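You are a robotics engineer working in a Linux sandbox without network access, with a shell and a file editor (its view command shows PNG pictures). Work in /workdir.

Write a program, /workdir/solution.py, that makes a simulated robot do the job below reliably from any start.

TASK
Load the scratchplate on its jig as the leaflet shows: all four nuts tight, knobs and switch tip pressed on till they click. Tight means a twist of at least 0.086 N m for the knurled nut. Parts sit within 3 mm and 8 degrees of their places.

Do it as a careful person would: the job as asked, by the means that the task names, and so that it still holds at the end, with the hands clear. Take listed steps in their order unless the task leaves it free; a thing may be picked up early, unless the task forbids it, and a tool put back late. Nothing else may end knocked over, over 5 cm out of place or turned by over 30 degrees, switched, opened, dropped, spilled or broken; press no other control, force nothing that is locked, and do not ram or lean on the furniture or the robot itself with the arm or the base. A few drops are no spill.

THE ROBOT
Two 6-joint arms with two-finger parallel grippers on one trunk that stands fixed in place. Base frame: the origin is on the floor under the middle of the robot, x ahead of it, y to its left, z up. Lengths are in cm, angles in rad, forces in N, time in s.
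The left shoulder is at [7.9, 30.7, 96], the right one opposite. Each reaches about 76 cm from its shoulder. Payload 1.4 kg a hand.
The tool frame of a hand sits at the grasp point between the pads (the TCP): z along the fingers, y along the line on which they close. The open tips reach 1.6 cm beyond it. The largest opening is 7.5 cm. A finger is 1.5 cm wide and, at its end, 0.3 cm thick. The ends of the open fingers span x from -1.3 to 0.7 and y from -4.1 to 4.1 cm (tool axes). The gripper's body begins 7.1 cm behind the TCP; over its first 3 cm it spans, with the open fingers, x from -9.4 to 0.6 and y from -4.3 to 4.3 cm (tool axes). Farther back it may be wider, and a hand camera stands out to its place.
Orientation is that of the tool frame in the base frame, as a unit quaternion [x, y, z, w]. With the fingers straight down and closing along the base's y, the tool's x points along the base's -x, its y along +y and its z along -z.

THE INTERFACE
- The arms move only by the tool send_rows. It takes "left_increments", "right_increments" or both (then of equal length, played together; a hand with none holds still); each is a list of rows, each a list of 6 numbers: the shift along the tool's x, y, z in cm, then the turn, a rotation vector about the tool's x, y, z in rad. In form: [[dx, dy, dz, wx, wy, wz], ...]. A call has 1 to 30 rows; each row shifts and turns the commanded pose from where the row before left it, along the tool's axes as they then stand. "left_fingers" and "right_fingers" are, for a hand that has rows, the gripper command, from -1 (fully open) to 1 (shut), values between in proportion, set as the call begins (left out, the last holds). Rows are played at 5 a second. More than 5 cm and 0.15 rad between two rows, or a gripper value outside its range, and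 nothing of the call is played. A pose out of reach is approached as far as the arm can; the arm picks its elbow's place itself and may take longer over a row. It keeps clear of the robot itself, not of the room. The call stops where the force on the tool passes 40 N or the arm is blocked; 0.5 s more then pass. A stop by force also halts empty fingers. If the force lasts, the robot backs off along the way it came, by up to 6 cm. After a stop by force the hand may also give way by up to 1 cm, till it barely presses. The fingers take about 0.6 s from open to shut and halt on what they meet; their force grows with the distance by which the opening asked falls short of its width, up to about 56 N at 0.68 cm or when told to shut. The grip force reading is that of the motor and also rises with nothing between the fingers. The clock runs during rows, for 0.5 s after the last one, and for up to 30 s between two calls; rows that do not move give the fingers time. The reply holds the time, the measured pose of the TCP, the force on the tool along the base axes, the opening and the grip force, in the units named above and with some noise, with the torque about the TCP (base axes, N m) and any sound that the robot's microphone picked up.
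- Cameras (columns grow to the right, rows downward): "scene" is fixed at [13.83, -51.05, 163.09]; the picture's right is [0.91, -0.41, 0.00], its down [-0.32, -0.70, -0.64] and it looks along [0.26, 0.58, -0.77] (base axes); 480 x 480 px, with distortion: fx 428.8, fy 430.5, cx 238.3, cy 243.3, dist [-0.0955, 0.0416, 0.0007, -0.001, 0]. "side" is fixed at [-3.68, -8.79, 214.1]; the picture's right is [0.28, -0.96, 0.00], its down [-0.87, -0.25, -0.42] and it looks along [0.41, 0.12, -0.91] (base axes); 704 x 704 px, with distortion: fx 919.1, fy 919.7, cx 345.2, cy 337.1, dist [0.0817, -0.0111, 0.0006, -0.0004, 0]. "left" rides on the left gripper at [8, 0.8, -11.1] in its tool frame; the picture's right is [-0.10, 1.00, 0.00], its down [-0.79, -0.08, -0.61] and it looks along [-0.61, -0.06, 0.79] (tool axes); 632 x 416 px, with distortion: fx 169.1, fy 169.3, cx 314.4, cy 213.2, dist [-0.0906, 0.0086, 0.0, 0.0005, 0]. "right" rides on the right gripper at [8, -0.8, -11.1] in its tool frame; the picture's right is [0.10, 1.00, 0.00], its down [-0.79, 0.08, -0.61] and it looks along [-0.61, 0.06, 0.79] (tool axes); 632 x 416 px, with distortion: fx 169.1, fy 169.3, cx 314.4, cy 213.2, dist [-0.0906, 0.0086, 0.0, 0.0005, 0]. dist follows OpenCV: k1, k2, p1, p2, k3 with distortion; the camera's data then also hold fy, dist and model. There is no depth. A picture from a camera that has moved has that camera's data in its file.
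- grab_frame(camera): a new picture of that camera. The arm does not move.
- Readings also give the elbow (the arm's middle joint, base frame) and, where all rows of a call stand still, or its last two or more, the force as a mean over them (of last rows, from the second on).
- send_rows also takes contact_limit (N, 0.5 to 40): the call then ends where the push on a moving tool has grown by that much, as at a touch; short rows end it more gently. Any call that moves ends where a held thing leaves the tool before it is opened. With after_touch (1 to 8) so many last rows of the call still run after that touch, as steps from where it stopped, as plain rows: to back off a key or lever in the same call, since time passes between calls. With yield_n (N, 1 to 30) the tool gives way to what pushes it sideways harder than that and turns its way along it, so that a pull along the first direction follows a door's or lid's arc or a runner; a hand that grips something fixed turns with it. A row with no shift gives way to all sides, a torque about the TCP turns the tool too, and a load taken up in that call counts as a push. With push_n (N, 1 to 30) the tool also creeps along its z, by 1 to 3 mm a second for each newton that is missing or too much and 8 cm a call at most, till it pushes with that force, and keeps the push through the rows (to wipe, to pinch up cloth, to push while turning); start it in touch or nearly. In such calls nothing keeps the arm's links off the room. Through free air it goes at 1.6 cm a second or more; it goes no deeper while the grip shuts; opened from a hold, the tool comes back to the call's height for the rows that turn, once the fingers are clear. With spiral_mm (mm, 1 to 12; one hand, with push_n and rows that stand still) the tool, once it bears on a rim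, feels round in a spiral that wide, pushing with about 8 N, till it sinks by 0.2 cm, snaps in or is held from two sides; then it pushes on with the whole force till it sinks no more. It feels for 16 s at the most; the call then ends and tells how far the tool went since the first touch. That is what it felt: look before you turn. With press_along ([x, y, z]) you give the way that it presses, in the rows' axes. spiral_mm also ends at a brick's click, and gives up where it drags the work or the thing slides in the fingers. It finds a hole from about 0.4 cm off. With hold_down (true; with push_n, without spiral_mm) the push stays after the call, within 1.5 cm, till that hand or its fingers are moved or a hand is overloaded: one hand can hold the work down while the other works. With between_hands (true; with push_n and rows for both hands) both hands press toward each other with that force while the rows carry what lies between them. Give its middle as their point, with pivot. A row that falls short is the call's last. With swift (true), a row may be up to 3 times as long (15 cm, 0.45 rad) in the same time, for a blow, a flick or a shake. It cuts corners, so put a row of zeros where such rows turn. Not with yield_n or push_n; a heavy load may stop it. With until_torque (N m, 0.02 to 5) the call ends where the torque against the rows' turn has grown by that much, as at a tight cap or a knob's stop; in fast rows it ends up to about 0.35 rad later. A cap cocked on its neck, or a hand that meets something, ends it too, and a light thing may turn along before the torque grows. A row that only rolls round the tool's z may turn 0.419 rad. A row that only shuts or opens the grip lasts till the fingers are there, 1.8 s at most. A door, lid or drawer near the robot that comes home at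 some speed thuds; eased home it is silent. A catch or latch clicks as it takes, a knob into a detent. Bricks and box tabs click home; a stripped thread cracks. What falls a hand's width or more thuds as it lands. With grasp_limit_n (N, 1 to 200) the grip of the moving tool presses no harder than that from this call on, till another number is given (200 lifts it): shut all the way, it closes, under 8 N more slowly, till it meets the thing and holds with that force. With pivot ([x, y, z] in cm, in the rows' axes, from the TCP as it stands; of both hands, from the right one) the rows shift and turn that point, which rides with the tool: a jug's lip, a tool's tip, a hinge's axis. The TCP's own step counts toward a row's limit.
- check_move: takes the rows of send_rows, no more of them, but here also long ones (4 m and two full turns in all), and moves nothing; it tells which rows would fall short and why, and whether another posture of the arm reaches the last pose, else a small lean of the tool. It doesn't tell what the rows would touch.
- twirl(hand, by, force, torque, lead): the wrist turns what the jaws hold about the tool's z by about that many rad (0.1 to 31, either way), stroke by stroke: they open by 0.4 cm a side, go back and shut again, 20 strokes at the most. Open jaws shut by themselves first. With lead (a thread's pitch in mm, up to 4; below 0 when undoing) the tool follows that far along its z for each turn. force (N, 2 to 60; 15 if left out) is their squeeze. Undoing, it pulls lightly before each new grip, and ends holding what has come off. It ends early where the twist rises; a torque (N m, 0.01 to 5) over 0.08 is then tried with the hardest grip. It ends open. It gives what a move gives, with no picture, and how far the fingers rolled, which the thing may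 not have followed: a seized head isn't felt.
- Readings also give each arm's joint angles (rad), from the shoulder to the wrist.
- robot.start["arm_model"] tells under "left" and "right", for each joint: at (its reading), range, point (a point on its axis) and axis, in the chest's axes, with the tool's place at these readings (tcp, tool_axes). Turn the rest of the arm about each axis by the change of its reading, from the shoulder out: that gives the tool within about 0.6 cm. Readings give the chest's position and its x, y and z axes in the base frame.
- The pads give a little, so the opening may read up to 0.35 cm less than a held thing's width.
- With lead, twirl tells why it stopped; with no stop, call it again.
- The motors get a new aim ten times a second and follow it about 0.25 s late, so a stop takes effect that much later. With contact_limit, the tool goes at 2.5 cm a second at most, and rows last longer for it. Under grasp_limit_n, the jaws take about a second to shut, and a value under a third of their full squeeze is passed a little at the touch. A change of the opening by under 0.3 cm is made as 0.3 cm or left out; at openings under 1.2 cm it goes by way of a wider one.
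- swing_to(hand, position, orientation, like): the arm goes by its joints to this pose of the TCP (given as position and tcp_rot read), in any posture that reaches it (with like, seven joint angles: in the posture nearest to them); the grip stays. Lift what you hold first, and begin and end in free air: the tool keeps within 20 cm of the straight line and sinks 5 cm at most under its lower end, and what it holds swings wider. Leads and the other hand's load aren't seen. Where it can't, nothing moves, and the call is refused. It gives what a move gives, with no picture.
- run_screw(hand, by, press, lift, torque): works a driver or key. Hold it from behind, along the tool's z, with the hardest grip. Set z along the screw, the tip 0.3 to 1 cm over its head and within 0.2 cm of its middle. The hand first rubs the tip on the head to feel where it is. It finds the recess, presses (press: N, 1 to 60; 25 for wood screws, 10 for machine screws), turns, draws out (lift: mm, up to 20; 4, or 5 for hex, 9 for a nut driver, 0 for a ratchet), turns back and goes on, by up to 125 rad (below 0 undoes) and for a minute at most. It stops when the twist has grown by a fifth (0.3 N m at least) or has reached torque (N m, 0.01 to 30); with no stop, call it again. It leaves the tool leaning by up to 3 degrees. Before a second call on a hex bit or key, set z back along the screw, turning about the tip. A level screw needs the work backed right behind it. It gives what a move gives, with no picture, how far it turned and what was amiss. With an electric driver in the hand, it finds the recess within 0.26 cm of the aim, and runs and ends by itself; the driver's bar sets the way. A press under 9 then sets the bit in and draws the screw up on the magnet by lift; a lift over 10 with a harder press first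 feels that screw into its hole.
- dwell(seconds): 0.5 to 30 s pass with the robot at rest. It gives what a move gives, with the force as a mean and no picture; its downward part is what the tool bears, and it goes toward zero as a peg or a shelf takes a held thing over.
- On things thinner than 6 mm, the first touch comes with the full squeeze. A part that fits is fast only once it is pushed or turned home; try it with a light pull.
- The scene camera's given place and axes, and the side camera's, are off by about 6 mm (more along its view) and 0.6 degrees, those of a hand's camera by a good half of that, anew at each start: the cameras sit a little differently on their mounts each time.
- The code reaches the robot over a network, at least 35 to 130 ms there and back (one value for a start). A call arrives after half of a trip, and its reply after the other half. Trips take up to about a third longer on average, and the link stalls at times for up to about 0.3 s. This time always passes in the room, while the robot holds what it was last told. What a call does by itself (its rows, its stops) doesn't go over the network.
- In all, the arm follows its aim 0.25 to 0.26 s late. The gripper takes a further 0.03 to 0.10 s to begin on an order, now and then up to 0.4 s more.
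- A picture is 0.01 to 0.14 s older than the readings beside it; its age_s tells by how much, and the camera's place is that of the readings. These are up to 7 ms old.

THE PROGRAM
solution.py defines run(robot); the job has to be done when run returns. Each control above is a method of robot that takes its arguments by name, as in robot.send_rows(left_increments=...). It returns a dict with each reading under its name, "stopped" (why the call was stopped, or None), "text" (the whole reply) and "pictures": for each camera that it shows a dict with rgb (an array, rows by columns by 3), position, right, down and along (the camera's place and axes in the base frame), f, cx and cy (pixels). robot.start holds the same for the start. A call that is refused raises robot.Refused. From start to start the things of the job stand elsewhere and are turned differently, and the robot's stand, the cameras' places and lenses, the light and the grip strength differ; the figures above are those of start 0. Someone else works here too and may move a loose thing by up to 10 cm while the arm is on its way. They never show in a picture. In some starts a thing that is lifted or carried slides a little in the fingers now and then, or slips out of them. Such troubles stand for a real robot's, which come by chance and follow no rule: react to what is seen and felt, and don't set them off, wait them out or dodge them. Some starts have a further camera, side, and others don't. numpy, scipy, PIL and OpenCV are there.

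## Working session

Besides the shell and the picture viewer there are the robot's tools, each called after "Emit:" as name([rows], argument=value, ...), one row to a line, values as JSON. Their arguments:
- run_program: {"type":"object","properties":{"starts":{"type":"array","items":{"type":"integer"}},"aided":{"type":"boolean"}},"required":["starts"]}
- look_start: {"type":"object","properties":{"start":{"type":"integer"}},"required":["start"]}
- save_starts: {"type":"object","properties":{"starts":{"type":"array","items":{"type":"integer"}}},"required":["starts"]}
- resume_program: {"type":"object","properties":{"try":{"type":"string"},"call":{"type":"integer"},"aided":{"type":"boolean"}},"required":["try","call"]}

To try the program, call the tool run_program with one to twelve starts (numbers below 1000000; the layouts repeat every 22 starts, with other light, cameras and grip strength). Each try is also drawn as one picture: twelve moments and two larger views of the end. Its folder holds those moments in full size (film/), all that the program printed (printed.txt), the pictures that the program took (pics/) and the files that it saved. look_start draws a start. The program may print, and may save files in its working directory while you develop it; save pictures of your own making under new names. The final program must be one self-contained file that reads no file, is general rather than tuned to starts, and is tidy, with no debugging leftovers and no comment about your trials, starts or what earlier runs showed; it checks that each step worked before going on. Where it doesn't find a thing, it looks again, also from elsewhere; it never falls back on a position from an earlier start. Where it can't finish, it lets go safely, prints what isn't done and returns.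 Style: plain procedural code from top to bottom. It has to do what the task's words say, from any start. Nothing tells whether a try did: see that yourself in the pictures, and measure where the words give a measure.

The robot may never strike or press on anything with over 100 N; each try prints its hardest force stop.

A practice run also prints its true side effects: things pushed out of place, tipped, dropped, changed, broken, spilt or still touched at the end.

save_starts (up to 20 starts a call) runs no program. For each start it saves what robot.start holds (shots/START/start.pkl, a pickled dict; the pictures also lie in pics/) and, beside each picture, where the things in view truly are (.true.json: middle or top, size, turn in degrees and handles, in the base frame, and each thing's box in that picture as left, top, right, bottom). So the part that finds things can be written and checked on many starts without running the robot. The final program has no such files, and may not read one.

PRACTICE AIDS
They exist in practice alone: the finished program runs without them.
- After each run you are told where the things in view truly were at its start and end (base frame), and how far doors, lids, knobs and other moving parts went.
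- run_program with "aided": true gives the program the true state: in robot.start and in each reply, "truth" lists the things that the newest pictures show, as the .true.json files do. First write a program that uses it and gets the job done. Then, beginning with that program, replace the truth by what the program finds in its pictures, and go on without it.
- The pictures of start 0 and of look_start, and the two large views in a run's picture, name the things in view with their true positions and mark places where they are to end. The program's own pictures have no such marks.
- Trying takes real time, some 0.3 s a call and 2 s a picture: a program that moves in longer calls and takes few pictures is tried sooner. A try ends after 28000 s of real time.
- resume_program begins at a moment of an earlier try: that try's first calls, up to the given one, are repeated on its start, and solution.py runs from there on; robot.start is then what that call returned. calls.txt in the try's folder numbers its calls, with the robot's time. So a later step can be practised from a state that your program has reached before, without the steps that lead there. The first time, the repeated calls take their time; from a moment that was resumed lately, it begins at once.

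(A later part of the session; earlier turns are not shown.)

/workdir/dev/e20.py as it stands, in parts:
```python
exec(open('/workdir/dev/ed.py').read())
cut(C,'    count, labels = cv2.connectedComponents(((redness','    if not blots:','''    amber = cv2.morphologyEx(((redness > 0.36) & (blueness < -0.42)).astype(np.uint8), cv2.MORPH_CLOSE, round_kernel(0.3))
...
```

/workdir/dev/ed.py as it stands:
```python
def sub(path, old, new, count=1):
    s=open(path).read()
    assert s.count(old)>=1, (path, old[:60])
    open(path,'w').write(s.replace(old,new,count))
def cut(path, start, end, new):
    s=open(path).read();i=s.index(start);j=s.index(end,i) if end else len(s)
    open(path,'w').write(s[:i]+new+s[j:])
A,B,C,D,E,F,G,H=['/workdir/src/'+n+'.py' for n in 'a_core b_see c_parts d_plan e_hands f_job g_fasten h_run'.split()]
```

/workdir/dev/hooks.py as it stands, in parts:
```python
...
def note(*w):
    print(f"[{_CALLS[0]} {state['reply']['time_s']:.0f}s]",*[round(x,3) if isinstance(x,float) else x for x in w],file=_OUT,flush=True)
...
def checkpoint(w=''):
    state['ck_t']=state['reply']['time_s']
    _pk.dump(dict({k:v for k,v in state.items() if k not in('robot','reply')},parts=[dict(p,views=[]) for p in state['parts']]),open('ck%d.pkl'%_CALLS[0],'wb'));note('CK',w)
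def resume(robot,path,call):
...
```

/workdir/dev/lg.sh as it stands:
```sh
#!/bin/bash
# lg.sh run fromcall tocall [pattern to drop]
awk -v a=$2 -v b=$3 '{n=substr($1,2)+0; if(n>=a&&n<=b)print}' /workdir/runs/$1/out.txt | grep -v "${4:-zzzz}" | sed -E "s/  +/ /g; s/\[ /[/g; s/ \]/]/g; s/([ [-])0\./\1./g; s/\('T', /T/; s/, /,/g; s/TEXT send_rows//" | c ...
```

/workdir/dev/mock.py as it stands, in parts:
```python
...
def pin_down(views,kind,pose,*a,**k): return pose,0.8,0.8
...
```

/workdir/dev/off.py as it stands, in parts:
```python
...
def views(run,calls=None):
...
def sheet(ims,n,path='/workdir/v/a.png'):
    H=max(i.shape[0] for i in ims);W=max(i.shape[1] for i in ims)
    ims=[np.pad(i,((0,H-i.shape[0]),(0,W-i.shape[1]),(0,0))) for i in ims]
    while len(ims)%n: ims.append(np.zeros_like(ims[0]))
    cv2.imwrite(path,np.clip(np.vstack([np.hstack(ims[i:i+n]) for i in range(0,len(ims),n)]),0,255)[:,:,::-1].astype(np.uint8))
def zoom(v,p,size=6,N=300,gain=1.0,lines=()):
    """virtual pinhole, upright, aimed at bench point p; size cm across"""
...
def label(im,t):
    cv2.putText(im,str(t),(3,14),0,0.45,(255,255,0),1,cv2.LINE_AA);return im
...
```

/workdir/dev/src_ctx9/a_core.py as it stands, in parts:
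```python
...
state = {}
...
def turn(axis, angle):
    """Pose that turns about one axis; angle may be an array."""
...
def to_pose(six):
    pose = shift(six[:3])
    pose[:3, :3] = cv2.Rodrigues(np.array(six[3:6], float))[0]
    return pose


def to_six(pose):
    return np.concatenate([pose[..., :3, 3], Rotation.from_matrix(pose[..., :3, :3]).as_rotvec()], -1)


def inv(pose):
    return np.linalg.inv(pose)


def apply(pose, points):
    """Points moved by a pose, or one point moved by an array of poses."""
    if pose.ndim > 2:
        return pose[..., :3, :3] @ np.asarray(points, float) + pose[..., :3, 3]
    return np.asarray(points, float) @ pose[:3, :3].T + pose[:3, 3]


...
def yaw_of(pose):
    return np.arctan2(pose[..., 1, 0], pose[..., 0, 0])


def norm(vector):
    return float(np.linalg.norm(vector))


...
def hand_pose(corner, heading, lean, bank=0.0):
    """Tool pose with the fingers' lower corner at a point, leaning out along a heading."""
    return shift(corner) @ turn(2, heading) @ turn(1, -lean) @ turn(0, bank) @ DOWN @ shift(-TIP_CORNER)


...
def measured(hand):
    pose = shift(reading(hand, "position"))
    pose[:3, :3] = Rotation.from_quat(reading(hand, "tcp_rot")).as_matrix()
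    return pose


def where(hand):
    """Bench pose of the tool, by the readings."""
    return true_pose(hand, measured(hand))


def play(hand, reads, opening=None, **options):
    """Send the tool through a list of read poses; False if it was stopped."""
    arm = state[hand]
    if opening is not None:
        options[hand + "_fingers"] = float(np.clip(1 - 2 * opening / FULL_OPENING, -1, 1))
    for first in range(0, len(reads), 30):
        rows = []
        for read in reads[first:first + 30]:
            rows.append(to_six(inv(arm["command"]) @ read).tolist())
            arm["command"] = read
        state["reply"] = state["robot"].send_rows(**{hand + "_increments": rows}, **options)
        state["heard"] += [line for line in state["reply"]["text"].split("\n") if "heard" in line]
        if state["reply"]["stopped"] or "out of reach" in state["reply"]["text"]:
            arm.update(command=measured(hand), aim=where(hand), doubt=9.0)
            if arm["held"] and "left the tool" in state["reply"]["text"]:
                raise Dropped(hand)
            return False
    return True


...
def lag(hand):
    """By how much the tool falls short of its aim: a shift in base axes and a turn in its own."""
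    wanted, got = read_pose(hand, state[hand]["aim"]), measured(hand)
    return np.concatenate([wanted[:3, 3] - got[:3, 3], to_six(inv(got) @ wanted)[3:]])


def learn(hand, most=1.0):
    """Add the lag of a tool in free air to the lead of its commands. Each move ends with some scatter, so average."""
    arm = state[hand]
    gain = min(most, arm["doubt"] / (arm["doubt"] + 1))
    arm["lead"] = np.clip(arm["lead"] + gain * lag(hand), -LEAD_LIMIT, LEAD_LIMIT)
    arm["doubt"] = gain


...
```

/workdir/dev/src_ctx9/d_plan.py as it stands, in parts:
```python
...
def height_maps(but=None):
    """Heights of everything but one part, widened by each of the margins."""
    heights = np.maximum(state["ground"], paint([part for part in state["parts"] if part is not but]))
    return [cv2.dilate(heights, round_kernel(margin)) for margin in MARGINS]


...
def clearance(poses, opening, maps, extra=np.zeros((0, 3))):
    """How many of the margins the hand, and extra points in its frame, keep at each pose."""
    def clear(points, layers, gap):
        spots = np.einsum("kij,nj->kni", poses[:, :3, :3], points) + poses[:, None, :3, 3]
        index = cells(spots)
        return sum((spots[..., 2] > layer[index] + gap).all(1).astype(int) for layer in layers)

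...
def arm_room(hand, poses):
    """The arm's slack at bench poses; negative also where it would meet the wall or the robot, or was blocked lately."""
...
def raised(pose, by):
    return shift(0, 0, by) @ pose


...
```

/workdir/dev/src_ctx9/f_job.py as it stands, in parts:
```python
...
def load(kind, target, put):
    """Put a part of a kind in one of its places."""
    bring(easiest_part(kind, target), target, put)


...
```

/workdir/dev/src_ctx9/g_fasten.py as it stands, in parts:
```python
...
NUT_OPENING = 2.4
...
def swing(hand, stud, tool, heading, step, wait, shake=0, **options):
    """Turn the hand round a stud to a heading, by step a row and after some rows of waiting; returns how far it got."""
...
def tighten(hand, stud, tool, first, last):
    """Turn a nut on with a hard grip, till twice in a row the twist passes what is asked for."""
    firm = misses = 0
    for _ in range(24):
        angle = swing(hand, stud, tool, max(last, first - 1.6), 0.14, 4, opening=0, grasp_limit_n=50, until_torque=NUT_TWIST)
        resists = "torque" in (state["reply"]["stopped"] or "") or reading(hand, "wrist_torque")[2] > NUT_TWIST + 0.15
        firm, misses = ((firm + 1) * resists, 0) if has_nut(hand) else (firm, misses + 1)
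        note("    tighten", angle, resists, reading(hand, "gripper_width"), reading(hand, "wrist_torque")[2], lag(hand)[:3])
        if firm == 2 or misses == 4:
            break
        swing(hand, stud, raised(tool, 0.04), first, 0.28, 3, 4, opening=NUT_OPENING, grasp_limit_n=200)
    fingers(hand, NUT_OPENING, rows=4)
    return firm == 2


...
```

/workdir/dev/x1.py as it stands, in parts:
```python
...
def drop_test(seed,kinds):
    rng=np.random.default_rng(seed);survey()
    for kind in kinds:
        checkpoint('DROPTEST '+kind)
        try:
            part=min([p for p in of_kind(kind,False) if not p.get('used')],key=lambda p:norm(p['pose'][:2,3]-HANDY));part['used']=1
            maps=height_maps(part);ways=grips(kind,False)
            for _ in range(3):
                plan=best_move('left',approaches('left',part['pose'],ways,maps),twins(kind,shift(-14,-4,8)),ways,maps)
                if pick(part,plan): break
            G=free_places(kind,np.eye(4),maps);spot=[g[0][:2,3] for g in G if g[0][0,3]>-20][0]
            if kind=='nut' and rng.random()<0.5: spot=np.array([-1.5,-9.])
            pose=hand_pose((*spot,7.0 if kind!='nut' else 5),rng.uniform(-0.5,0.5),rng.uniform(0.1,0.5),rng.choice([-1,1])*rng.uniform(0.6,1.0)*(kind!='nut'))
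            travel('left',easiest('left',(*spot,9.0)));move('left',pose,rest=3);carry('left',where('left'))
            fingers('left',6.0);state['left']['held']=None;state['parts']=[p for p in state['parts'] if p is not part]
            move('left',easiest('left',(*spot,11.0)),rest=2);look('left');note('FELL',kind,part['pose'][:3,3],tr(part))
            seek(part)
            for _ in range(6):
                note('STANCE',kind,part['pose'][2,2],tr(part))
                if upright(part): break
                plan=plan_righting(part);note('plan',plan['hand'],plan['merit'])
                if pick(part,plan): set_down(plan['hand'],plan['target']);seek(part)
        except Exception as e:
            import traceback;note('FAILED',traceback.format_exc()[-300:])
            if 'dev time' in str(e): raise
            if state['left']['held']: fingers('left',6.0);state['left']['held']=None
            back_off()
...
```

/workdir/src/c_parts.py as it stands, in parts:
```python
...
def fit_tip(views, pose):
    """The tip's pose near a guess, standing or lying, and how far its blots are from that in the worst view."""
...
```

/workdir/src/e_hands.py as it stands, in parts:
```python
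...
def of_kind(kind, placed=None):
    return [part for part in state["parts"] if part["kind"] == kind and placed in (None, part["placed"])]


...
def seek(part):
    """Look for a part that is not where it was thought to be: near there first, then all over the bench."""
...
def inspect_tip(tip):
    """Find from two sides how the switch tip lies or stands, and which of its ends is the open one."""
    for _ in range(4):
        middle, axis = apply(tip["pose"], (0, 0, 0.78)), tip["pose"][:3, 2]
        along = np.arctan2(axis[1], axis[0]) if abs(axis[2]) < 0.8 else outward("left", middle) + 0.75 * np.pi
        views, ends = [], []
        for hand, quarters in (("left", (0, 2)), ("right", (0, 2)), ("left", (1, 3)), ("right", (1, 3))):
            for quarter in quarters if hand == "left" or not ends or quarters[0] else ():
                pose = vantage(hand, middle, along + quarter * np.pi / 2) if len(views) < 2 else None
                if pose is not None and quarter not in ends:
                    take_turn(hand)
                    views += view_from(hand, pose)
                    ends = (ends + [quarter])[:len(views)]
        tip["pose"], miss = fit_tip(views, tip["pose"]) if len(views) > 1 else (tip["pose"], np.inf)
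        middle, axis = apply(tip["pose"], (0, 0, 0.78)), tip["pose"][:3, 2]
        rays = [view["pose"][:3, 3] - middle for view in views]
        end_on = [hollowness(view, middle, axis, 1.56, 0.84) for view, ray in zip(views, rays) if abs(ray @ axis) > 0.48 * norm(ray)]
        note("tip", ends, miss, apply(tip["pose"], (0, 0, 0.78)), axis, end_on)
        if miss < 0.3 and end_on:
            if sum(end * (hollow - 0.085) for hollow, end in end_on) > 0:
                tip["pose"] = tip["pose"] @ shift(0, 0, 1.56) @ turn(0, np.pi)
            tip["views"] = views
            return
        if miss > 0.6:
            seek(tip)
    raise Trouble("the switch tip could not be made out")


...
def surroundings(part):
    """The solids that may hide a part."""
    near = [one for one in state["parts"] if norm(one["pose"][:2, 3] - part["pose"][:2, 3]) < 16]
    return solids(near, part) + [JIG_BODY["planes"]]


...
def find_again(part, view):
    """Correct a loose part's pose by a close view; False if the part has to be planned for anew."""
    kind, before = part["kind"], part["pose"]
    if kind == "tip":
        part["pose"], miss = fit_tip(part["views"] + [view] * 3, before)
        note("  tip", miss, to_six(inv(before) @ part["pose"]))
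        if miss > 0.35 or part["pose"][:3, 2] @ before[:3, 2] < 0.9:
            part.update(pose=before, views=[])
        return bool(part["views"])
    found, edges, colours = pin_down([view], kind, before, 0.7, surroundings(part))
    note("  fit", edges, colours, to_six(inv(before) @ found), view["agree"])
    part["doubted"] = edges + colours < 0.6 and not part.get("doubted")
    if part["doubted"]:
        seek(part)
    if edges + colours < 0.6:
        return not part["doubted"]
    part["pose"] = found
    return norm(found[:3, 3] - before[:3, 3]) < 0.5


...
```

```bash
cd /workdir && cat > dev/e21.py <<'E'
exec(open('/workdir/dev/ed.py').read())
sub(A,'''            rows.append(to_six(inv(arm["command"]) @ read).tolist())
            arm["command"] = read
''','''            row = to_six(inv(arm["command"]) @ read)
            rows.append([*row[:3].round(2).tolist(), *row[3:].round(4).tolist()])  # as the robot rounds them
            arm["command"] = arm["command"] @ to_pose(rows[-1])
''')
sub(A,'arm.update(command=measured(hand), aim=where(hand), doubt=9.0)','arm.update(command=measured(hand), aim=where(hand), lead=np.zeros(6), doubt=2.0)')
sub(G,'''        if firm == 2 or misses == 4:
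            break
        swing(hand, stud, raised(tool, 0.04), first, 0.28, 3, 4, opening=NUT_OPENING, grasp_limit_n=200)
''','''        if firm == 2 or misses == 2:
            break
        swing(hand, stud, raised(tool, 0.04), first, 0.28, 3, 4, opening=NUT_OPENING, grasp_limit_n=200)
        note("    back", lag(hand)[:3], state[hand]["lead"][:3])
        if norm(lag(hand)[:3]) > 0.45:
            break
        learn(hand, 0.3)
''')
sub(G,'''    for _ in range(4):
        try:
            tool, first, last = nut_arc''','''    for _ in range(6):
        try:
            tool, first, last = nut_arc''')
sub(E,'''        part["pose"], miss = fit_tip(part["views"] + [view] * 3, before)
        note("  tip", miss, to_six(inv(before) @ part["pose"]))
        if miss > 0.35 or part["pose"][:3, 2] @ before[:3, 2] < 0.9:
            part.update(pose=before, views=[])
        return bool(part["views"])
    found, edges, colours = pin_down([view], kind, before, 0.7, surroundings(part))
    note("  fit", edges, colours, to_six(inv(before) @ found), view["agree"])
    part["doubted"] = edges + colours < 0.6 and not part.get("doubted")
    if part["doubted"]:
        seek(part)
    if edges + colours < 0.6:
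        return not part["doubted"]
''','''        found, miss = fit_tip(part["views"] + [view] * 3, before)
        seen = miss < 0.35 and found[:3, 2] @ before[:3, 2] > 0.9
        note("  tip", miss, to_six(inv(before) @ found))
    else:
        found, edges, colours = pin_down([view], kind, before, 0.7, surroundings(part))
        seen = edges + colours > 0.6
        note("  fit", edges, colours, to_six(inv(before) @ found), view["agree"])
    part["doubted"] = not seen and not part.get("doubted")
    if part["doubted"]:
        (inspect_tip if kind == "tip" else seek)(part)
    if not seen:
        return not part["doubted"]
''')
sub('/workdir/dev/hooks.py',"note('CK',w)","note('CK',w,state['left']['lead'])")
E
python3 dev/e21.py; grep -n "round" dev/mock.py | head; for r in 67 72; do echo == $r; a=$(grep "CK " runs/024_start$r/out.txt | tail -1 | sed -E 's/^\[([0-9]+).*/\1/'); W=150 dev/lg.sh 024_start$r $a 2000 "align\|peck" | head -60; done
```

```text
7:    if VERB or str(w[0]).isupper(): print('   ',*[round(x,2) if isinstance(x,float) else x for x in w])
41:    print('==',n,BENCH[:2,3].round())
== 67
[339 614s] seated T[-5.2,.0],-90.0,0,[2.1,5.8])
[339 614s] CK pot
[339 614s] plan pot right False -1.564
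[342 625s] pick pot right [.212 .75 .]
[343 625s] fit .216 .377 [-.362 -.277 -. -. -. .01] (156,229)
[351 638s] blot [-12.756 -41.854 1.84] .61 1.0
[351 638s] blot [-9.093 -32.809 1.172] .499 -.361
[351 638s] blot [-12.756 -41.854 1.84] .61 1.0
[351 638s] blot [-12.053 -41.796 .939] .548 -.361
[351 638s] blot [-4.548 -42.369 2.339] .307 -.361
[359 688s] close [-12.801 -41.79 1.84] .739 1.0 2 T[-12.9,-41.9],113.0,0,[.0,3.7])
[366 709s] close [-12.718 -42.022 1.84] .648 1.0 2 T[-12.9,-41.9],113.0,0,[.0,3.7])
[387 744s] blot [-12.732 -41.914 1.84] .609 1.0
[387 744s] blot [-12.732 -41.914 1.84] .609 1.0
[387 744s] blot [-10.112 -32.876 1.199] .493 -.361
[387 744s] blot [-3.565 -43.587 .939] .528 -.361
[387 744s] blot [-10.9 -47.574 1.288] .494 -.361
[395 790s] close [-3.862 -42.078 2.688] .263 -.361 2 T[-12.9,-41.9],113.0,0,[.0,3.7])
[410 813s] blot [-12.593 -41.688 1.84] .971 1.0
[410 813s] blot [-27.221 -22.661 1.545] .624 -.0
[410 813s] blot [-12.608 -41.68 1.84] .971 1.0
[410 813s] blot [11.826 -28.227 1.288] .801 -.361
[410 813s] blot [-2.147 -41.8 .884] .653 -.12
[410 813s] close [12.625 -29.719 1.288] .854 -.361 0 T[-12.9,-41.9],113.0,0,[.0,3.7])
[412 848s] real 1160.049 cpu 200.037 rss 365
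== 72
[151 272s] seated T[2.5,2.0],90.0,0,[2.4,4.3])
[151 272s] CK cap
[151 272s] plan cap left False -2.831
[152 277s] drag cap left [-.328 .8 .] [-2.772 -1.148 .] T[5.5,-15.4],68.0,0,[.0,1.8])
[153 277s] fit .707 .884 [-.104 .011 . . . -.001] (107,118)
[157 287s] dragged [.187 -.054 .433]
[164 295s] blot [5.609 -15.363 .91] 1.289 1.0
[164 295s] blot [6.653 -15.802 .883] 1.348 .022
[164 295s] blot [6.852 -15.85 .776] 1.355 -.023
[164 295s] blot [5.549 -15.36 .91] 1.289 1.0
[164 295s] blot [5.018 2.28 3.105] .959 .028
[167 303s] close [5.45 -15.389 .91] 1.309 1.0 1 T[5.5,-15.4],68.0,0,[.0,1.8])
[167 303s] now [5.45 -15.389 .] T[5.5,-15.4],68.0,0,[.0,1.8])
[167 303s] plan cap left False -2.774
[170 314s] drag cap left [-.328 .8 .] [-2.772 -1.148 .] T[5.5,-15.4],68.0,0,[.0,1.8])
[171 314s] fit .718 .899 [-.225 -.032 -. -. . -.017] (107,118)
[175 324s] dragged [.377 -.249 .765]
[182 331s] blot [5.655 -15.388 .91] 1.293 1.0
[182 331s] blot [6.785 -15.839 .85] 1.323 -.029
[182 331s] blot [5.589 -15.357 .91] 1.292 1.0
[182 331s] blot [7.02 -15.901 .726] 1.322 -.033
[182 331s] blot [4.793 2.305 3.109] 1.076 .013
[185 339s] close [5.523 -15.358 .91] 1.344 1.0 1 T[5.5,-15.4],68.0,0,[.0,1.8])
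[185 339s] now [5.523 -15.358 .] T[5.5,-15.4],68.0,0,[.0,1.8])
[185 339s] plan cap left False -2.889
[186 347s] drag cap left [-.327 .8 -.] [-2.772 -1.148 .] T[5.5,-15.4],68.0,0,[.0,1.8])
[187 347s] fit .714 .891 [-.22 .01 . -. . .015] (109,120)
[191 357s] dragged [.442 -.142 .889]
[198 364s] blot [5.653 -15.377 .91] 1.31 1.0
[198 364s] blot [6.711 -15.807 .899] 1.375 -.035
[198 364s] blot [6.997 -15.877 .751] 1.381 -.042
[198 364s] blot [5.612 -15.359 .91] 1.311 1.0
[198 364s] blot [5.734 -15.419 .91] 1.303 1.0
[201 372s] close [6.552 -15.772 .918] 1.387 -.036 1 T[5.5,-15.4],67.0,0,[.0,1.8])
[201 372s] now [6.897 -14.931 .951] T[5.5,-15.4],67.0,0,[.0,1.8])
[203 380s] real 482.04 cpu 51.611 rss 273
```

```bash
cd /workdir && grep -n "drag" runs/024_start*/out.txt | grep -v start72 | cut -c1-200; for r in 66 69; do echo == $r; W=130 dev/lg.sh 024_start$r 0 3000 "align\|peck\|blot\|held\|slid\| fit \| CK" | sed -E 's/ [0-9]+s\]/]/' ; done | cut -c1-120 | head -230
```

```text
runs/024_start70/out.txt:374:[907 1843s] drag knob left [-0.327  0.8    0.   ] [-2.772 -1.148  0.   ] ('T', [3.3, -14.8], -78.0, 0, [0.0, 1.8])
runs/024_start70/out.txt:376:[912 1853s]   dragged [-0.086 -0.028  0.233]
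runs/024_start76/out.txt:61:[126 248s] drag cap left [1.611 0.8   0.   ] [-2.105 -5.081  0.   ] ('T', [-12.8, 17.1], 109.0, 0, [0.0, 1.8])
runs/024_start76/out.txt:63:[130 258s]   dragged [0.134 0.203 0.416]
runs/024_start86/out.txt:32:[89 155s] drag pickup left [1.494 0.7   0.   ] [-3.889 -3.889  0.   ] ('T', [-11.7, 16.2], -101.0, 0, [0.0, 1.9])
runs/024_start86/out.txt:34:[94 167s]   dragged [-0.283 -0.324 -0.028]
runs/024_start87/out.txt:29:[88 154s] drag pickup left [1.43 0.7  0.  ] [-5.081 -2.105  0.   ] ('T', [-10.8, 15.7], 83.0, 0, [0.0, 1.9])
runs/024_start87/out.txt:31:[93 167s]   dragged [-0.398 -0.322 -0.004]
== 66
[0] LAYOUT 0
[43] pick cap left [-.149 .2 -.]
[46] lag [-.004 .001 -.011 -. .003 .003] width 1.8 1.84 16.3 T[-18.7,-4.5],-99.0,0,[.0,1.8])
[53] FELL cap [-17.617 -6.253 6.631] T[-19.1,-10.7],37.0,90,[.0,1.8])
[65] close [-20.295 -12.318 .91] 1.436 1.0 2 T[-20.4,-12.3],74.0,0,[.0,1.8])
[65] STANCE cap 1.0 T[-20.4,-12.3],74.0,0,[.0,1.8])
[66] pick knob left [-. .2 .]
[69] lag [.032 .107 .022 -.006 -.003 .] width 1.77 1.9 42.9 T[-16.3,-41.3],-59.0,0,[.0,1.8])
[77] FELL knob [-17.385 -5.21 6.916] T[-16.3,-41.3],-59.0,0,[.0,1.8])
[89] close [-24.06 -11.142 .95] 1.092 .0 2 T[-16.3,-41.3],-59.0,0,[.0,1.8])
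[89] STANCE knob .0 T[-16.3,-41.3],-59.0,0,[.0,1.8])
[89] plan left -2.861
[90] pick knob left [.074 .65 .]
[93] lag [-.039 .068 -.019 .003 -.003 -.005] width 1.77 1.9 44.3 T[-16.3,-41.3],-59.0,0,[.0,1.8])
[113] close [-15.123 -17.596 .95] 1.198 -.0 2 T[-16.3,-41.3],-59.0,0,[.0,1.8])
[113] STANCE knob -.0 T[-16.3,-41.3],-59.0,0,[.0,1.8])
[113] plan left -.675
[115] pick knob left [1.178 -.4 -.]
[118] lag [.005 .066 -.059 -.001 -.003 -.003] width 1.77 1.9 42.9 T[-16.3,-41.3],-59.0,0,[.0,1.8])
[137] close [-18.63 -6.029 1.013] 1.2 1.0 2 T[-16.3,-41.3],-59.0,0,[.0,1.8])
[137] STANCE knob 1.0 T[-16.3,-41.3],-59.0,0,[.0,1.8])
[138] pick pot left [.606 .2 -.]
[151] close [-9.842 -33.515 1.84] .772 1.0 2 T[-10.0,-33.5],12.0,0,[.0,3.7])
[153] pick pot left [.491 .5 -.]
[156] lag [-.036 -.023 -.162 -.002 .001 .001] width .78 .86 42.1 T[-9.9,-33.5],12.0,0,[.0,3.7])
[163] FELL pot [-15.497 -3.021 5.829] T[-11.3,-3.1],-161.0,90,[-.4,2.6])
[175] close [-11.148 -3.017 1.181] .779 -.0 2 T[-11.3,-3.1],-161.0,90,[-.4,2.6])
[175] STANCE pot -.0 T[-11.3,-3.1],-161.0,90,[-.4,2.6])
[175] plan left -2.55
[176] pick pot left [-1.24 .65 .]
[178] lag [-.222 .235 -1.141 -.005 .037 .004] width .0 2.38 .0 T[-11.3,-3.2],-161.0,90,[-.4,2.6])
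[180] STANCE pot -.0 T[-11.4,-3.2],-161.0,90,[-.4,2.6])
[180] plan left -2.175
[181] pick pot left [-1.241 .7 .]
[183] lag [-.244 .313 -.782 -.005 .038 -.002] width .0 2.372 1.3 T[-11.5,-3.4],-159.0,90,[-.4,2.6])
[197] close [-11.386 -3.296 1.181] .795 -.0 2 T[-11.5,-3.4],-159.0,90,[-.4,2.6])
[197] STANCE pot -.0 T[-11.5,-3.4],-159.0,90,[-.4,2.6])
[197] plan left -1.75
[198] pick pot left [-1.228 .65 .]
[200] lag [-.195 .199 -.934 -.003 .027 .003] width .0 2.38 .1 T[-11.4,-3.4],-156.0,91,[-.4,2.8])
[202] STANCE pot -.0 T[-11.6,-3.5],-159.0,90,[-.4,2.6])
[202] plan left -1.375
[203] pick pot left [-1.19 .7 -.]
[206] lag [.063 -.04 -.01 -.003 .001 -.002] width 3.03 2.372 43.2 T[-12.0,-3.6],-160.0,90,[-.3,2.6])
[220] close [-11.819 -3.513 1.181] .784 -.0 2 T[-11.9,-3.6],-160.0,90,[-.4,2.6])
[220] STANCE pot -.0 T[-11.9,-3.6],-160.0,90,[-.4,2.6])
[220] plan left -.975
[221] pick pot left [-1.24 .7 -.]
[224] lag [.029 .073 .002 -. .003 .001] width 3.06 2.38 43.5 T[-12.3,-3.8],-159.0,90,[-.4,2.6])
[226] STANCE pot -.0 T[-12.3,-3.8],-159.0,90,[-.4,2.6])
[226] plan left -.675
[227] pick pot left [-1.209 .7 .]
[230] lag [.031 -.016 -.033 .004 .003 .001] width 3.09 2.378 43.2 T[-12.8,-4.0],-160.0,90,[-.4,2.6])
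[244] close [-12.654 -3.856 1.181] .786 -.0 2 T[-12.8,-4.0],-160.0,90,[-.4,2.6])
[245] pick pickup left [-.006 .2 .]
[248] lag [-.055 .021 -.032 .003 .001 -.001] width 1.39 1.39 27.1 T[-17.7,.4],-90.0,1,[.0,2.0])
[255] FELL pickup [-18.402 .044 6.419] T[-16.8,-1.6],-145.0,0,[.0,1.9])
[267] close [-16.671 -1.549 .95] 1.242 1.0 2 T[-16.8,-1.6],-145.0,0,[.0,1.9])
[267] STANCE pickup 1.0 T[-16.8,-1.6],-145.0,0,[.0,1.9])
[268] pick nut left [-. .2 .]
[271] lag [.021 -.015 .009 -.002 -.004 -.] width 1.5 1.52 28.2 T[-20.7,-19.4],-88.0,1,[1.3,1.8])
[278] FELL nut [-14.658 -9.075 5.31] T[-13.5,-9.7],-114.0,0,[.0,.4])
[284] STANCE nut 1.0 T[-20.7,-30.8],-90.0,0,[1.3,1.7])
[285] pick jack left [-1.719 .2 .]
[288] lag [.016 -.033 -.001 -.004 -.005 .001] width 1.8 1.85 43.0 T[-11.7,-20.1],170.0,0,[.0,3.1])
[295] FELL jack [-14.501 -8.164 5.923] T[-18.6,-8.6],60.0,90,[.0,1.9])
[307] close [-18.448 -8.53 .925] 1.134 .0 2 T[-18.6,-8.6],60.0,90,[.0,1.9])
[307] STANCE jack .0 T[-18.6,-8.6],60.0,90,[.0,1.9])
[307] plan left -1.05
[309] pick jack left [-1.417 .65 .]
[312] lag [.034 -.008 .028 . -. .004] width 2.31 2.35 40.4 T[-18.6,-8.6],136.0,90,[.0,1.9])
[332] close [-21.086 -4.147 1.535] 1.125 1.0 2 T[-21.3,-4.2],-120.0,0,[.0,3.1])
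[332] STANCE jack 1.0 T[-21.3,-4.2],-120.0,0,[.0,3.1])
[333] pick switch left [-1.612 .5 .]
[336] lag [.008 .011 .02 .001 .002 -.005] width 1.7 1.76 26.9 T[-4.9,-15.2],-5.0,0,[.1,5.1])
[344] FELL switch [-14.724 -10.022 5.7] T[-18.5,-4.7],102.0,62,[.0,3.9])
[356] close [-20.605 -13.946 .88] 1.016 .0 2 T[-18.5,-4.7],102.0,62,[.0,3.9])
[356] STANCE switch .0 T[-18.5,-4.7],102.0,62,[.0,3.9])
[356] plan left -6.4
[357] pick switch left [-1.759 .15 .]
[359] lag [.16 -.16 -.993 -.013 -.015 .006] width .0 2.53 .1 T[-18.5,-4.7],102.0,62,[.0,3.9])
[361] STANCE switch .0 T[-18.5,-4.7],102.0,62,[.0,3.9])
[361] plan left -6.4
[362] pick switch left [-1.803 .15 .]
[364] lag [.136 -.146 -.982 -.009 -.015 .01] width .0 2.53 .1 T[-18.5,-4.7],102.0,62,[.0,3.9])
[378] close [-20.709 -13.631 .88] 1.002 .0 2 T[-18.5,-4.7],102.0,62,[.0,3.9])
[378] STANCE switch .0 T[-18.5,-4.7],102.0,62,[.0,3.9])
[378] FAILED all last):
 File "solution.py",line 2677,in drop_test
 plan=plan_righting(part);note('plan',plan['hand'],plan['merit'])
 File "solution.py",line 1750,in plan_righting
 raise Trouble("no way was found to stand the %s up" % kind)
<run_path>.Trouble: no way was found to stand the switch up

[382] pick cap left [1.308 .2 .]
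[383] FAILED Traceback (most recent call last):
 File "solution.py",line 2666,in drop_test
 if pick(part,plan): break
 ~~~~^^^^^^^^^^^
 File "solution.py",line 1978,in pick
 hand,kind = plan["hand"],part["kind"]
 ~~~~^^^^^^^^
KeyError: 'hand'

[385] pick knob left [. .4 -.]
[388] lag [-.077 .108 -.152 -.006 .003 -.] width 1.77 1.9 43.6 T[-16.3,-41.5],-60.0,0,[.0,1.8])
[390] FAILED le "solution.py",line 305,in move
 reads = fine_steps(hand,arm["command"],commands(hand,path))
 ~~~~~~~~^^^^^^^^^^^^
 File "solution.py",line 294,in commands
 raise Blocked("a pose is out of reach")
<run_path>.Blocked: a pose is out of reach

[391]  heard: thud
[392]  heard: thud,thud
[393] pick nut left [. .2 -.]
[396] lag [.022 .079 .006 . .006 .001] width 1.5 1.52 27.3 T[-20.7,-23.2],-96.0,0,[1.3,1.8])
[403] FELL nut [-14.631 -8.96 5.202] T[-15.1,-8.9],-81.0,0,[.0,.4])
[415] close [-14.92 -8.848 .19] 1.186 1.0 2 T[-15.1,-8.9],-81.0,0,[.0,.4])
[415] STANCE nut 1.0 T[-15.1,-8.9],-81.0,0,[.0,.4])
[415] real 1290.985 cpu 314.197 rss 271
== 69
[0] LAYOUT 3
[43] pick knob left [-1.571 .5 -.]
[46] lag [-.02 -.051 -.016 .002 -.001 -.006] width 1.78 1.9 42.4 T[-21.7,-41.5],-99.0,0,[.0,1.8])
[53] FELL knob [-17.695 -5.418 6.748] T[-16.0,-2.7],-58.0,89,[-.4,2.3])
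[65] close [-16.125 -2.724 .95] 1.058 -.0 2 T[-16.0,-2.7],-58.0,89,[-.4,2.3])
[65] STANCE knob -.0 T[-16.0,-2.7],-58.0,89,[-.4,2.3])
[65] plan left -3.447
[67] pick knob left [.549 -.4 .]
[70] lag [-.012 .018 -.087 -.002 . -.001] width 1.81 1.9 41.2 T[-15.8,-3.1],-58.0,90,[-.3,2.1])
[89] close [-13.768 -2.356 .745] 1.247 1.0 2 T[-13.8,-2.4],-131.0,0,[.0,1.8])
[89] STANCE knob 1.0 T[-13.8,-2.4],-131.0,0,[.0,1.8])
[90] pick cap left [. .2 -.]
[93] lag [-.009 .095 .049 .001 .001 -.001] width 1.81 1.84 18.8 T[-17.5,-9.3],-88.0,0,[.0,1.8])
[100] FELL cap [-16.826 -8.496 6.724] T[-18.6,-12.8],121.0,180,[.0,1.8])
[112] close [-18.589 -12.88 .957] .978 1.0 2 T[-18.6,-12.8],121.0,180,[.0,1.8])
[112] STANCE cap 1.0 T[-18.6,-12.8],121.0,180,[.0,1.8])
[113] pick switch left [-.187 .2 .]
[116] lag [-.028 .026 .045 . -.004 .001] width .78 .87 38.9 T[-10.4,10.7],-102.0,0,[.0,5.0])
[123] FELL switch [-17.624 -6.993 5.401] T[-16.1,-2.0],66.0,90,[.0,1.8])
[136] close [14.28 -4.656 .765] .979 -.0 2 T[-16.1,-2.0],66.0,90,[.0,1.8])
[136] STANCE switch -.0 T[-16.1,-2.0],66.0,90,[.0,1.8])
[136] FAILED all last):
 File "solution.py",line 2677,in drop_test
 plan=plan_righting(part);note('plan',plan['hand'],plan['merit'])
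 File "solution.py",line 1750,in plan_righting
 raise Trouble("no way was found to stand the %s up" % kind)
<run_path>.Trouble: no way was found to stand the switch up

[139] pick jack left [.469 .2 -.]
[142] lag [.087 -.005 .009 -.003 -. .002] width 1.81 1.85 41.4 T[-13.8,-13.7],-62.0,0,[.0,3.1])
[150] FELL jack [-17.578 -6.107 6.263] T[-17.3,-14.4],-101.0,90,[.0,2.4])
[162] close [-17.186 -14.381 1.175] .911 .0 2 T[-17.3,-14.4],-101.0,90,[.0,2.4])
[162] STANCE jack .0 T[-17.3,-14.4],-101.0,90,[.0,2.4])
[162] FAILED call last):
 File "solution.py",line 2677,in drop_test
 plan=plan_righting(part);note('plan',plan['hand'],plan['merit'])
 File "solution.py",line 1750,in plan_righting
 raise Trouble("no way was found to stand the %s up" % kind)
<run_path>.Trouble: no way was found to stand the jack up

[164] pick nut left [. .2 -.]
[167] lag [.015 -.122 .028 -.003 -.002 -.003] width 1.49 1.52 31.1 T[-20.7,-19.5],-89.0,0,[1.3,1.7])
[174] FELL nut [-1.104 -9.137 5.235] T[-1.2,-9.2],-92.0,0,[2.6,3.0])
[180] STANCE nut 1.0 T[-20.7,-30.8],-90.0,0,[1.3,1.7])
[182] pick pickup left [.027 .2 .]
[185] lag [.028 .03 .009 -.001 .003 .003] width 1.38 1.39 30.5 T[-15.1,3.6],-88.0,0,[.0,1.9])
[192] FELL pickup [-15.527 -7.474 6.802] T[-14.5,-7.2],-86.0,0,[.0,1.9])
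[204] close [-14.385 -7.187 .95] 1.313 1.0 2 T[-14.5,-7.2],-86.0,0,[.0,1.9])
[204] STANCE pickup 1.0 T[-14.5,-7.2],-86.0,0,[.0,1.9])
[205] pick pot left [-2.021 .2 -.]
[208] lag [-.028 -.01 .1 -.003 .002 .003] width 2.27 2.38 41.4 T[-15.5,-19.4],165.0,0,[.0,3.7])
[215] FELL pot [-17.546 -3.556 6.782] T[-19.8,-.9],-167.0,0,[.0,3.7])
[227] close [-19.824 1.26 1.181] .586 .0 2 T[-19.8,-.9],-167.0,0,[.0,3.7])
[233] close [-17.106 -2.727 1.172] .426 -.361 2 T[-19.8,-.9],-167.0,0,[.0,3.7])
[260] close [-20.095 1.236 1.181] .582 .0 2 T[-19.8,-.9],-167.0,0,[.0,3.7])
[266] close [-14.914 -2.773 1.181] .525 .0 2 T[-19.8,-.9],-167.0,0,[.0,3.7])
[303] close [-19.811 -16.596 .939] .633 -.361 2 T[-19.8,-.9],-167.0,0,[.0,3.7])
[303] FAILED Traceback (most recent call last):
 File "solution.py",line 2673,in drop_test
 seek(part)
 ~~~~^^^^^^
 File "solution.py",line 1895,in seek
 raise Trouble("the %s was not found" % kind)
<run_path>.Trouble: the pot was not found

[305] pick cap left [.324 .2 .]
[318] close [-21.649 2.444 .91] 1.229 1.0 2 T[-21.8,2.4],98.0,0,[.0,1.8])
[319] pick cap left [.143 .2 -.]
[322] lag [.014 -.057 -.025 -.001 -.003 .001] width 1.81 1.84 18.1 T[-21.8,2.5],98.0,0,[.0,1.8])
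[329] FELL cap [-18.599 -.574 6.595] T[-18.5,-1.0],114.0,26,[-.1,4.7])
[341] close [-17.973 -1.27 .92] .569 .0 2 T[-18.5,-1.0],114.0,26,[-.1,4.7])
[379] FAILED Traceback (most recent call last):
 File "solution.py",line 2673,in drop_test
 seek(part)
 ~~~~^^^^^^
 File "solution.py",line 1895,in seek
 raise Trouble("the %s was not found" % kind)
<run_path>.Trouble: the cap was not found

[385] pick knob left [-1.571 .7 -.]
[388] lag [-.02 -.071 -.013 .002 -.001 -.] width 1.76 1.9 41.2 T[-13.8,-2.4],-131.0,0,[.0,1.8])
[396] FELL knob [-17.798 -3.202 6.704] T[-13.8,-2.4],-131.0,0,[.0,1.8])
[408] close [-20.255 -7.233 .745] .857 1.0 2 T[-13.8,-2.4],-131.0,0,[.0,1.8])
[408] STANCE knob 1.0 T[-13.8,-2.4],-131.0,0,[.0,1.8])
[409] pick pickup left [.055 .2 -.]
[412] lag [.112 .071 .004 .001 -.001 .001] width 1.38 1.39 30.2 T[-19.2,8.3],-87.0,0,[.0,1.9])
[420] FELL pickup [-18.065 -.282 6.712] T[-16.6,2.8],-89.0,0,[.0,1.9])
[432] close [-16.537 2.806 .95] 1.387 1.0 2 T[-16.6,2.8],-89.0,0,[.0,1.9])
[432] STANCE pickup 1.0 T[-16.6,2.8],-89.0,0,[.0,1.9])
[432] real 1140.209 cpu 285.359 rss 320
```

```bash
cd /workdir && grep -H "DROPPED\|thud" runs/0*/out.txt | grep -v "024_start6[69]" | sed -E 's/runs\///; s/\/out.txt//; s/  +/ /g' | cut -c1-150; echo; for d in runs/02[0-4]_*; do echo -n "$(basename $d):$(grep -c ' CK ' $d/out.txt) "; done; echo; grep -A9 "\] drag" runs/024_start{70,76,86,87}/out.txt | grep "drag\|now" | sed -E 's/runs\///; s/\/out.txt//; s/  +/ /g' | cut -c1-150
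```

```text
019_start27:[154 255s] TEXT send_rows heard: thud
023_start49:[101 170s] TEXT send_rows heard: thud | stopped in row 24 (left hand): the held thing left the tool; the commanded pose is now the measure
023_start49:[101 176s] DROPPED pickup [-21.052 4.734 11.577] ('T', [-23.4, 1.4], -39.0, 106, [-0.5, 2.4])
024_start74:[86 142s] DROPPED pickup [-20.741 14.733 3.671] ('T', [-20.9, 15.4], 88.0, 0, [0.0, 1.9])

020_start35:4 021_start35:3 022_start18:0 023_start44:18 023_start48:17 023_start49:2 023_start50:5 023_start52:7 023_start57:5 023_start62:7 023_start64:13 024_start66:10 024_start67:7 024_start69:10 024_start70:18 024_start71:18 024_start72:5 024_start74:11 024_start76:15 024_start79:18 024_start84:15 024_start86:18 024_start87:18 
024_start70:[907 1843s] drag knob left [-0.327 0.8 0. ] [-2.772 -1.148 0. ] ('T', [3.3, -14.8], -78.0, 0, [0.0, 1.8])
024_start70-[912 1853s] dragged [-0.086 -0.028 0.233]
024_start70-[925 1871s] now [ 0.149 -15.522 -0. ] ('T', [0.1, -15.6], -75.0, 0, [0.0, 1.8])
024_start76:[126 248s] drag cap left [1.611 0.8 0. ] [-2.105 -5.081 0. ] ('T', [-12.8, 17.1], 109.0, 0, [0.0, 1.8])
024_start76-[130 258s] dragged [0.134 0.203 0.416]
024_start76-[143 277s] now [-12.5 15.653 0. ] ('T', [-12.6, 15.6], 119.0, 0, [0.0, 1.8])
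024_start86:[89 155s] drag pickup left [1.494 0.7 0. ] [-3.889 -3.889 0. ] ('T', [-11.7, 16.2], -101.0, 0, [0.0, 1.9])
024_start86-[94 167s] dragged [-0.283 -0.324 -0.028]
024_start86-[107 191s] now [-15.048 13.289 0. ] ('T', [-15.1, 13.2], -108.0, 0, [0.0, 1.9])
024_start87:[88 154s] drag pickup left [1.43 0.7 0. ] [-5.081 -2.105 0. ] ('T', [-10.8, 15.7], 83.0, 0, [0.0, 1.9])
024_start87-[93 167s] dragged [-0.398 -0.322 -0.004]
024_start87-[106 186s] now [-15.313 14.132 -0. ] ('T', [-15.4, 14.1], 82.0, 0, [0.0, 1.9])
```

```bash
cd /workdir && a=$(grep "CK " runs/023_start50/out.txt | tail -1 | sed -E 's/^\[([0-9]+).*/\1/'); W=150 dev/lg.sh 023_start50 $a 2000 "align\|peck" | head -50; cat dev/w10.py; W=150 dev/lg.sh 024_start74 79 120 "align\|peck"
```

```text
[192 353s] sits? .492 .274 [.08 . .45 . -.129 .] T[2.4,2.0],90.0,0,[2.4,4.3])
[192 353s] CK cap
[192 353s] plan cap left True -6.25
[193 362s] pick cap left [-1.136 .679 .524]
[194 362s] fit .534 .33 [-.097 .042 -. . -. -.005] (77,89)
[196 369s] lag [-.191 .166 -.21 .003 .015 -.001] width .0 1.84 19.5 T[7.1,-14.7],80.0,0,[.0,1.8])
[198 371s] plan cap left True -6.32
[199 377s] pick cap left [-1.14 .679 .524]
[200 377s] fit .112 .002 [.48 .712 . . . .054] (70,86)
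[208 392s] real 413.336 cpu 46.4 rss 270
exec(open('dev/off.py').read())
import time
def ck(run,c):
    state.clear();state.update(pickle.load(open(f'runs/{run}/ck{c}.pkl','rb')))
for run,c,kind,tg in (('023_start48',993,'knob',STEPS[-1][1]),('023_start50',192,'cap',STEPS[5][1]),('023_start64',242,'pickup',STEPS[2][1]),('023_start44',154,'cap',STEPS[5][1])):
    ck(run,c)
    part=max(of_kind(kind,False),key=lambda p:p['pose'][0,3]);t=time.time();p=plan_move(part,tg)
    print(run,part['pose'][:2,3],round(yaw_of(part['pose']),2),round(p['merit'],2),p['hand'],p.get('drag'),p['approach'][:3,3]*0+corner_of(p['approach']),hand_angles(part['pose']@p['approach']),round(time.time()-t,1))
[79 128s] seated T[2.4,2.0],-90.0,0,[2.2,4.1])
[79 128s] CK pickup
[79 128s] plan pickup left True -2.376
[81 136s] pick pickup left [1.54 .6 -.]
[82 136s] fit .693 .447 [-.011 .033 . . . .004] (68,70)
[84 140s] lag [.026 .078 -.063 .003 .002 .] width 6.53 6.6 26.3 T[-20.7,15.4],88.0,0,[.0,2.0])
[85 140s] held .61 [-.139 .01 .102 .007 -. .003] (62,63)
[86 140s]  stopped in row 5 (left hand): the held thing left the tool; the commanded pose is now the measured one
[86 142s] DROPPED pickup [-20.741 14.733 3.671] T[-20.9,15.4],88.0,0,[.0,1.9])
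[92 148s] blot [-21.053 15.03 .694] 1.298 -.967
[92 148s] blot [-21.018 15.096 .312] 1.289 -.975
[92 148s] blot [-20.844 15.105 .26] 1.242 -.931
[92 148s] blot [-23.03 15.071 .694] .836 -.99
[92 148s] blot [-18.598 15.058 .95] .804 -1.0
[98 160s] close [-20.856 15.428 .95] 1.164 1.0 2 T[-20.9,15.4],88.0,0,[.0,1.9])
[98 160s] plan pickup left True -2.401
[99 168s] pick pickup left [1.546 .6 .]
[100 168s] fit .709 .434 [.001 .008 -. . -. -.002] (66,68)
[102 173s] lag [-.034 . .011 .003 -.003 -.003] width 6.51 6.6 25.6 T[-20.9,15.4],88.0,0,[.0,1.9])
[103 173s] held .618 [-.018 -.01 .001 .005 -.004 -.004] (61,63)
[108 186s] slid? .8424317 .84306747 .04 1.526 1.526 [-. . .] [2.45 -3.644 3.865] T[2.4,-3.6],-90.0,0,[3.9,5.8])
[117 199s] down [.034 .069 -.025 .003 -.001 .003] (208,211) T[2.4,-3.6],-90.0,0,[2.2,4.1])
[120 203s] seated T[2.4,-3.6],-90.0,0,[2.2,4.1])
[120 203s] CK pickup
[120 203s] plan cap left True -.74
```

```bash
cd /workdir && cat > dev/w18.py <<'E'
exec(open('dev/off.py').read())
def ck(run,c):
    state.clear();state.update(pickle.load(open(f'runs/{run}/ck{c}.pkl','rb')))
ck('024_start72',151)
part=max(of_kind('cap',False),key=lambda p:p['pose'][0,3]);P=part['pose'];print(P[:2,3],yaw_of(P))
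if P[0,0]<0: P=P@turn(2,np.pi)
maps=height_maps(part);mapsall=height_maps()
rng=np.random.default_rng(0);N=300000
x=rng.uniform(-3,2,N);y=rng.uniform(-1,1,N);z=rng.uniform(0.5,1.4,N);sk=rng.uniform(-0.5,0.5,N);lean=rng.uniform(0.5,1.05,N);bank=rng.uniform(-0.4,0.4,N)
T=P@hand_pose(np.c_[x,y,z],sk,lean,bank)
room=arm_room('left',T);ok=room>0.04
print('max x by lean',[(round(l,2),x[ok&(abs(lean-l)<0.03)].max().round(2)) for l in (0.7,0.8,0.9,1.0)])
for op in (2.5,2.8,3.2,3.6):
    i=np.flatnonzero(ok)
    a,b=(apply(inv(P)@T[i],(0.6,s*op/2,1.6)) for s in (1,-1))
    g=(a[:,1]*b[:,1]<0)&(np.maximum(a[:,2],b[:,2])<1.4);i=i[g]
    c=np.concatenate([clearance(T[j],op,maps) for j in np.array_split(i,20)]);i=i[c>0];c=c[c>0]
    if not len(i): continue
    d=clearance(T[i],op,mapsall);i=i[d>0];c=c[d>0]
    print(op,len(i),np.bincount(c))
    for k in np.argsort(-(c+3*room[i]-2*abs(bank[i])-abs(sk[i])))[:4]:
        j=i[k];print('   ',c[k],np.array([x[j],y[j],z[j],sk[j],lean[j],bank[j],room[j]]))
E
python3 dev/w18.py
```

```text
[  5.584 -15.387] 2.7526280344096508
max x by lean [(0.7, np.float64(1.19)), (0.8, np.float64(2.0)), (0.9, np.float64(2.0)), (1.0, np.float64(2.0))]
2.5 42 [ 0 14 25  3]
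    3 [ 0.94  -0.113  1.192 -0.255  0.786  0.175  0.083]
    2 [ 0.709 -0.103  1.307  0.084  0.833  0.006  0.233]
    2 [ 0.861 -0.024  1.281 -0.1    0.819  0.055  0.161]
    3 [ 0.942  0.052  0.977 -0.44   0.736  0.318  0.058]
2.8 73 [ 0 38 33  2]
    3 [ 1.389 -0.221  1.368 -0.033  0.842  0.013  0.149]
    3 [ 0.526 -0.195  1.076 -0.446  0.732  0.302  0.112]
    2 [ 0.861 -0.024  1.281 -0.1    0.819  0.055  0.161]
    2 [ 0.787 -0.207  1.297 -0.111  0.818  0.097  0.19 ]
3.2 70 [ 0 33 33  4]
    3 [ 1.234 -0.153  1.192  0.372  0.907  0.062  0.163]
    3 [ 1.698 -0.048  1.296  0.411  0.906  0.006  0.126]
    3 [ 1.107 -0.347  1.084 -0.32   0.775  0.249  0.081]
    2 [ 1.389 -0.221  1.368 -0.033  0.842  0.013  0.149]
3.6 58 [ 0 21 33  4]
    3 [ 1.484 -0.405  1.31   0.116  0.837  0.069  0.07 ]
    3 [ 0.974 -0.525  1.163 -0.34   0.801  0.187  0.146]
    2 [ 0.218 -0.629  1.21  -0.189  0.822  0.089  0.281]
    2 [ 1.389 -0.221  1.368 -0.033  0.842  0.013  0.149]
```

```bash
cd /workdir && cat > dev/w19.py <<'E'
exec(open('dev/off.py').read())
cases=[('024_start67',359,(-12.9,-41.9)),('024_start66',175,(-11.3,-3.1)),('024_start69',227,(-19.8,-.9)),('024_start66',356,(-18.5,-4.7)),
('024_start69',112,(-18.6,-12.8)),('024_start66',65,(-20.4,-12.3)),('024_start69',65,(-16,-2.7)),('024_start66',89,(-24,-11.1)),('024_start66',113,(-15.1,-17.6)),('024_start66',137,(-18.6,-6)),('024_start69',89,(-13.8,-2.4)),('024_start69',408,(-20.2,-7.2))]
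ims=[]
for run,c,p in cases:
    V=views(run,range(c-14,c+1))
    for v in V[-3:]: ims.append(label(zoom(v,(*p,1),8.5 if c in(112,356) or p[0]==-20.4 else 6,210,1.3),'%s %d'%(run[-2:],v['call'])))
sheet(ims,6)
E
python3 dev/w19.py
```

```text
(no output)
```

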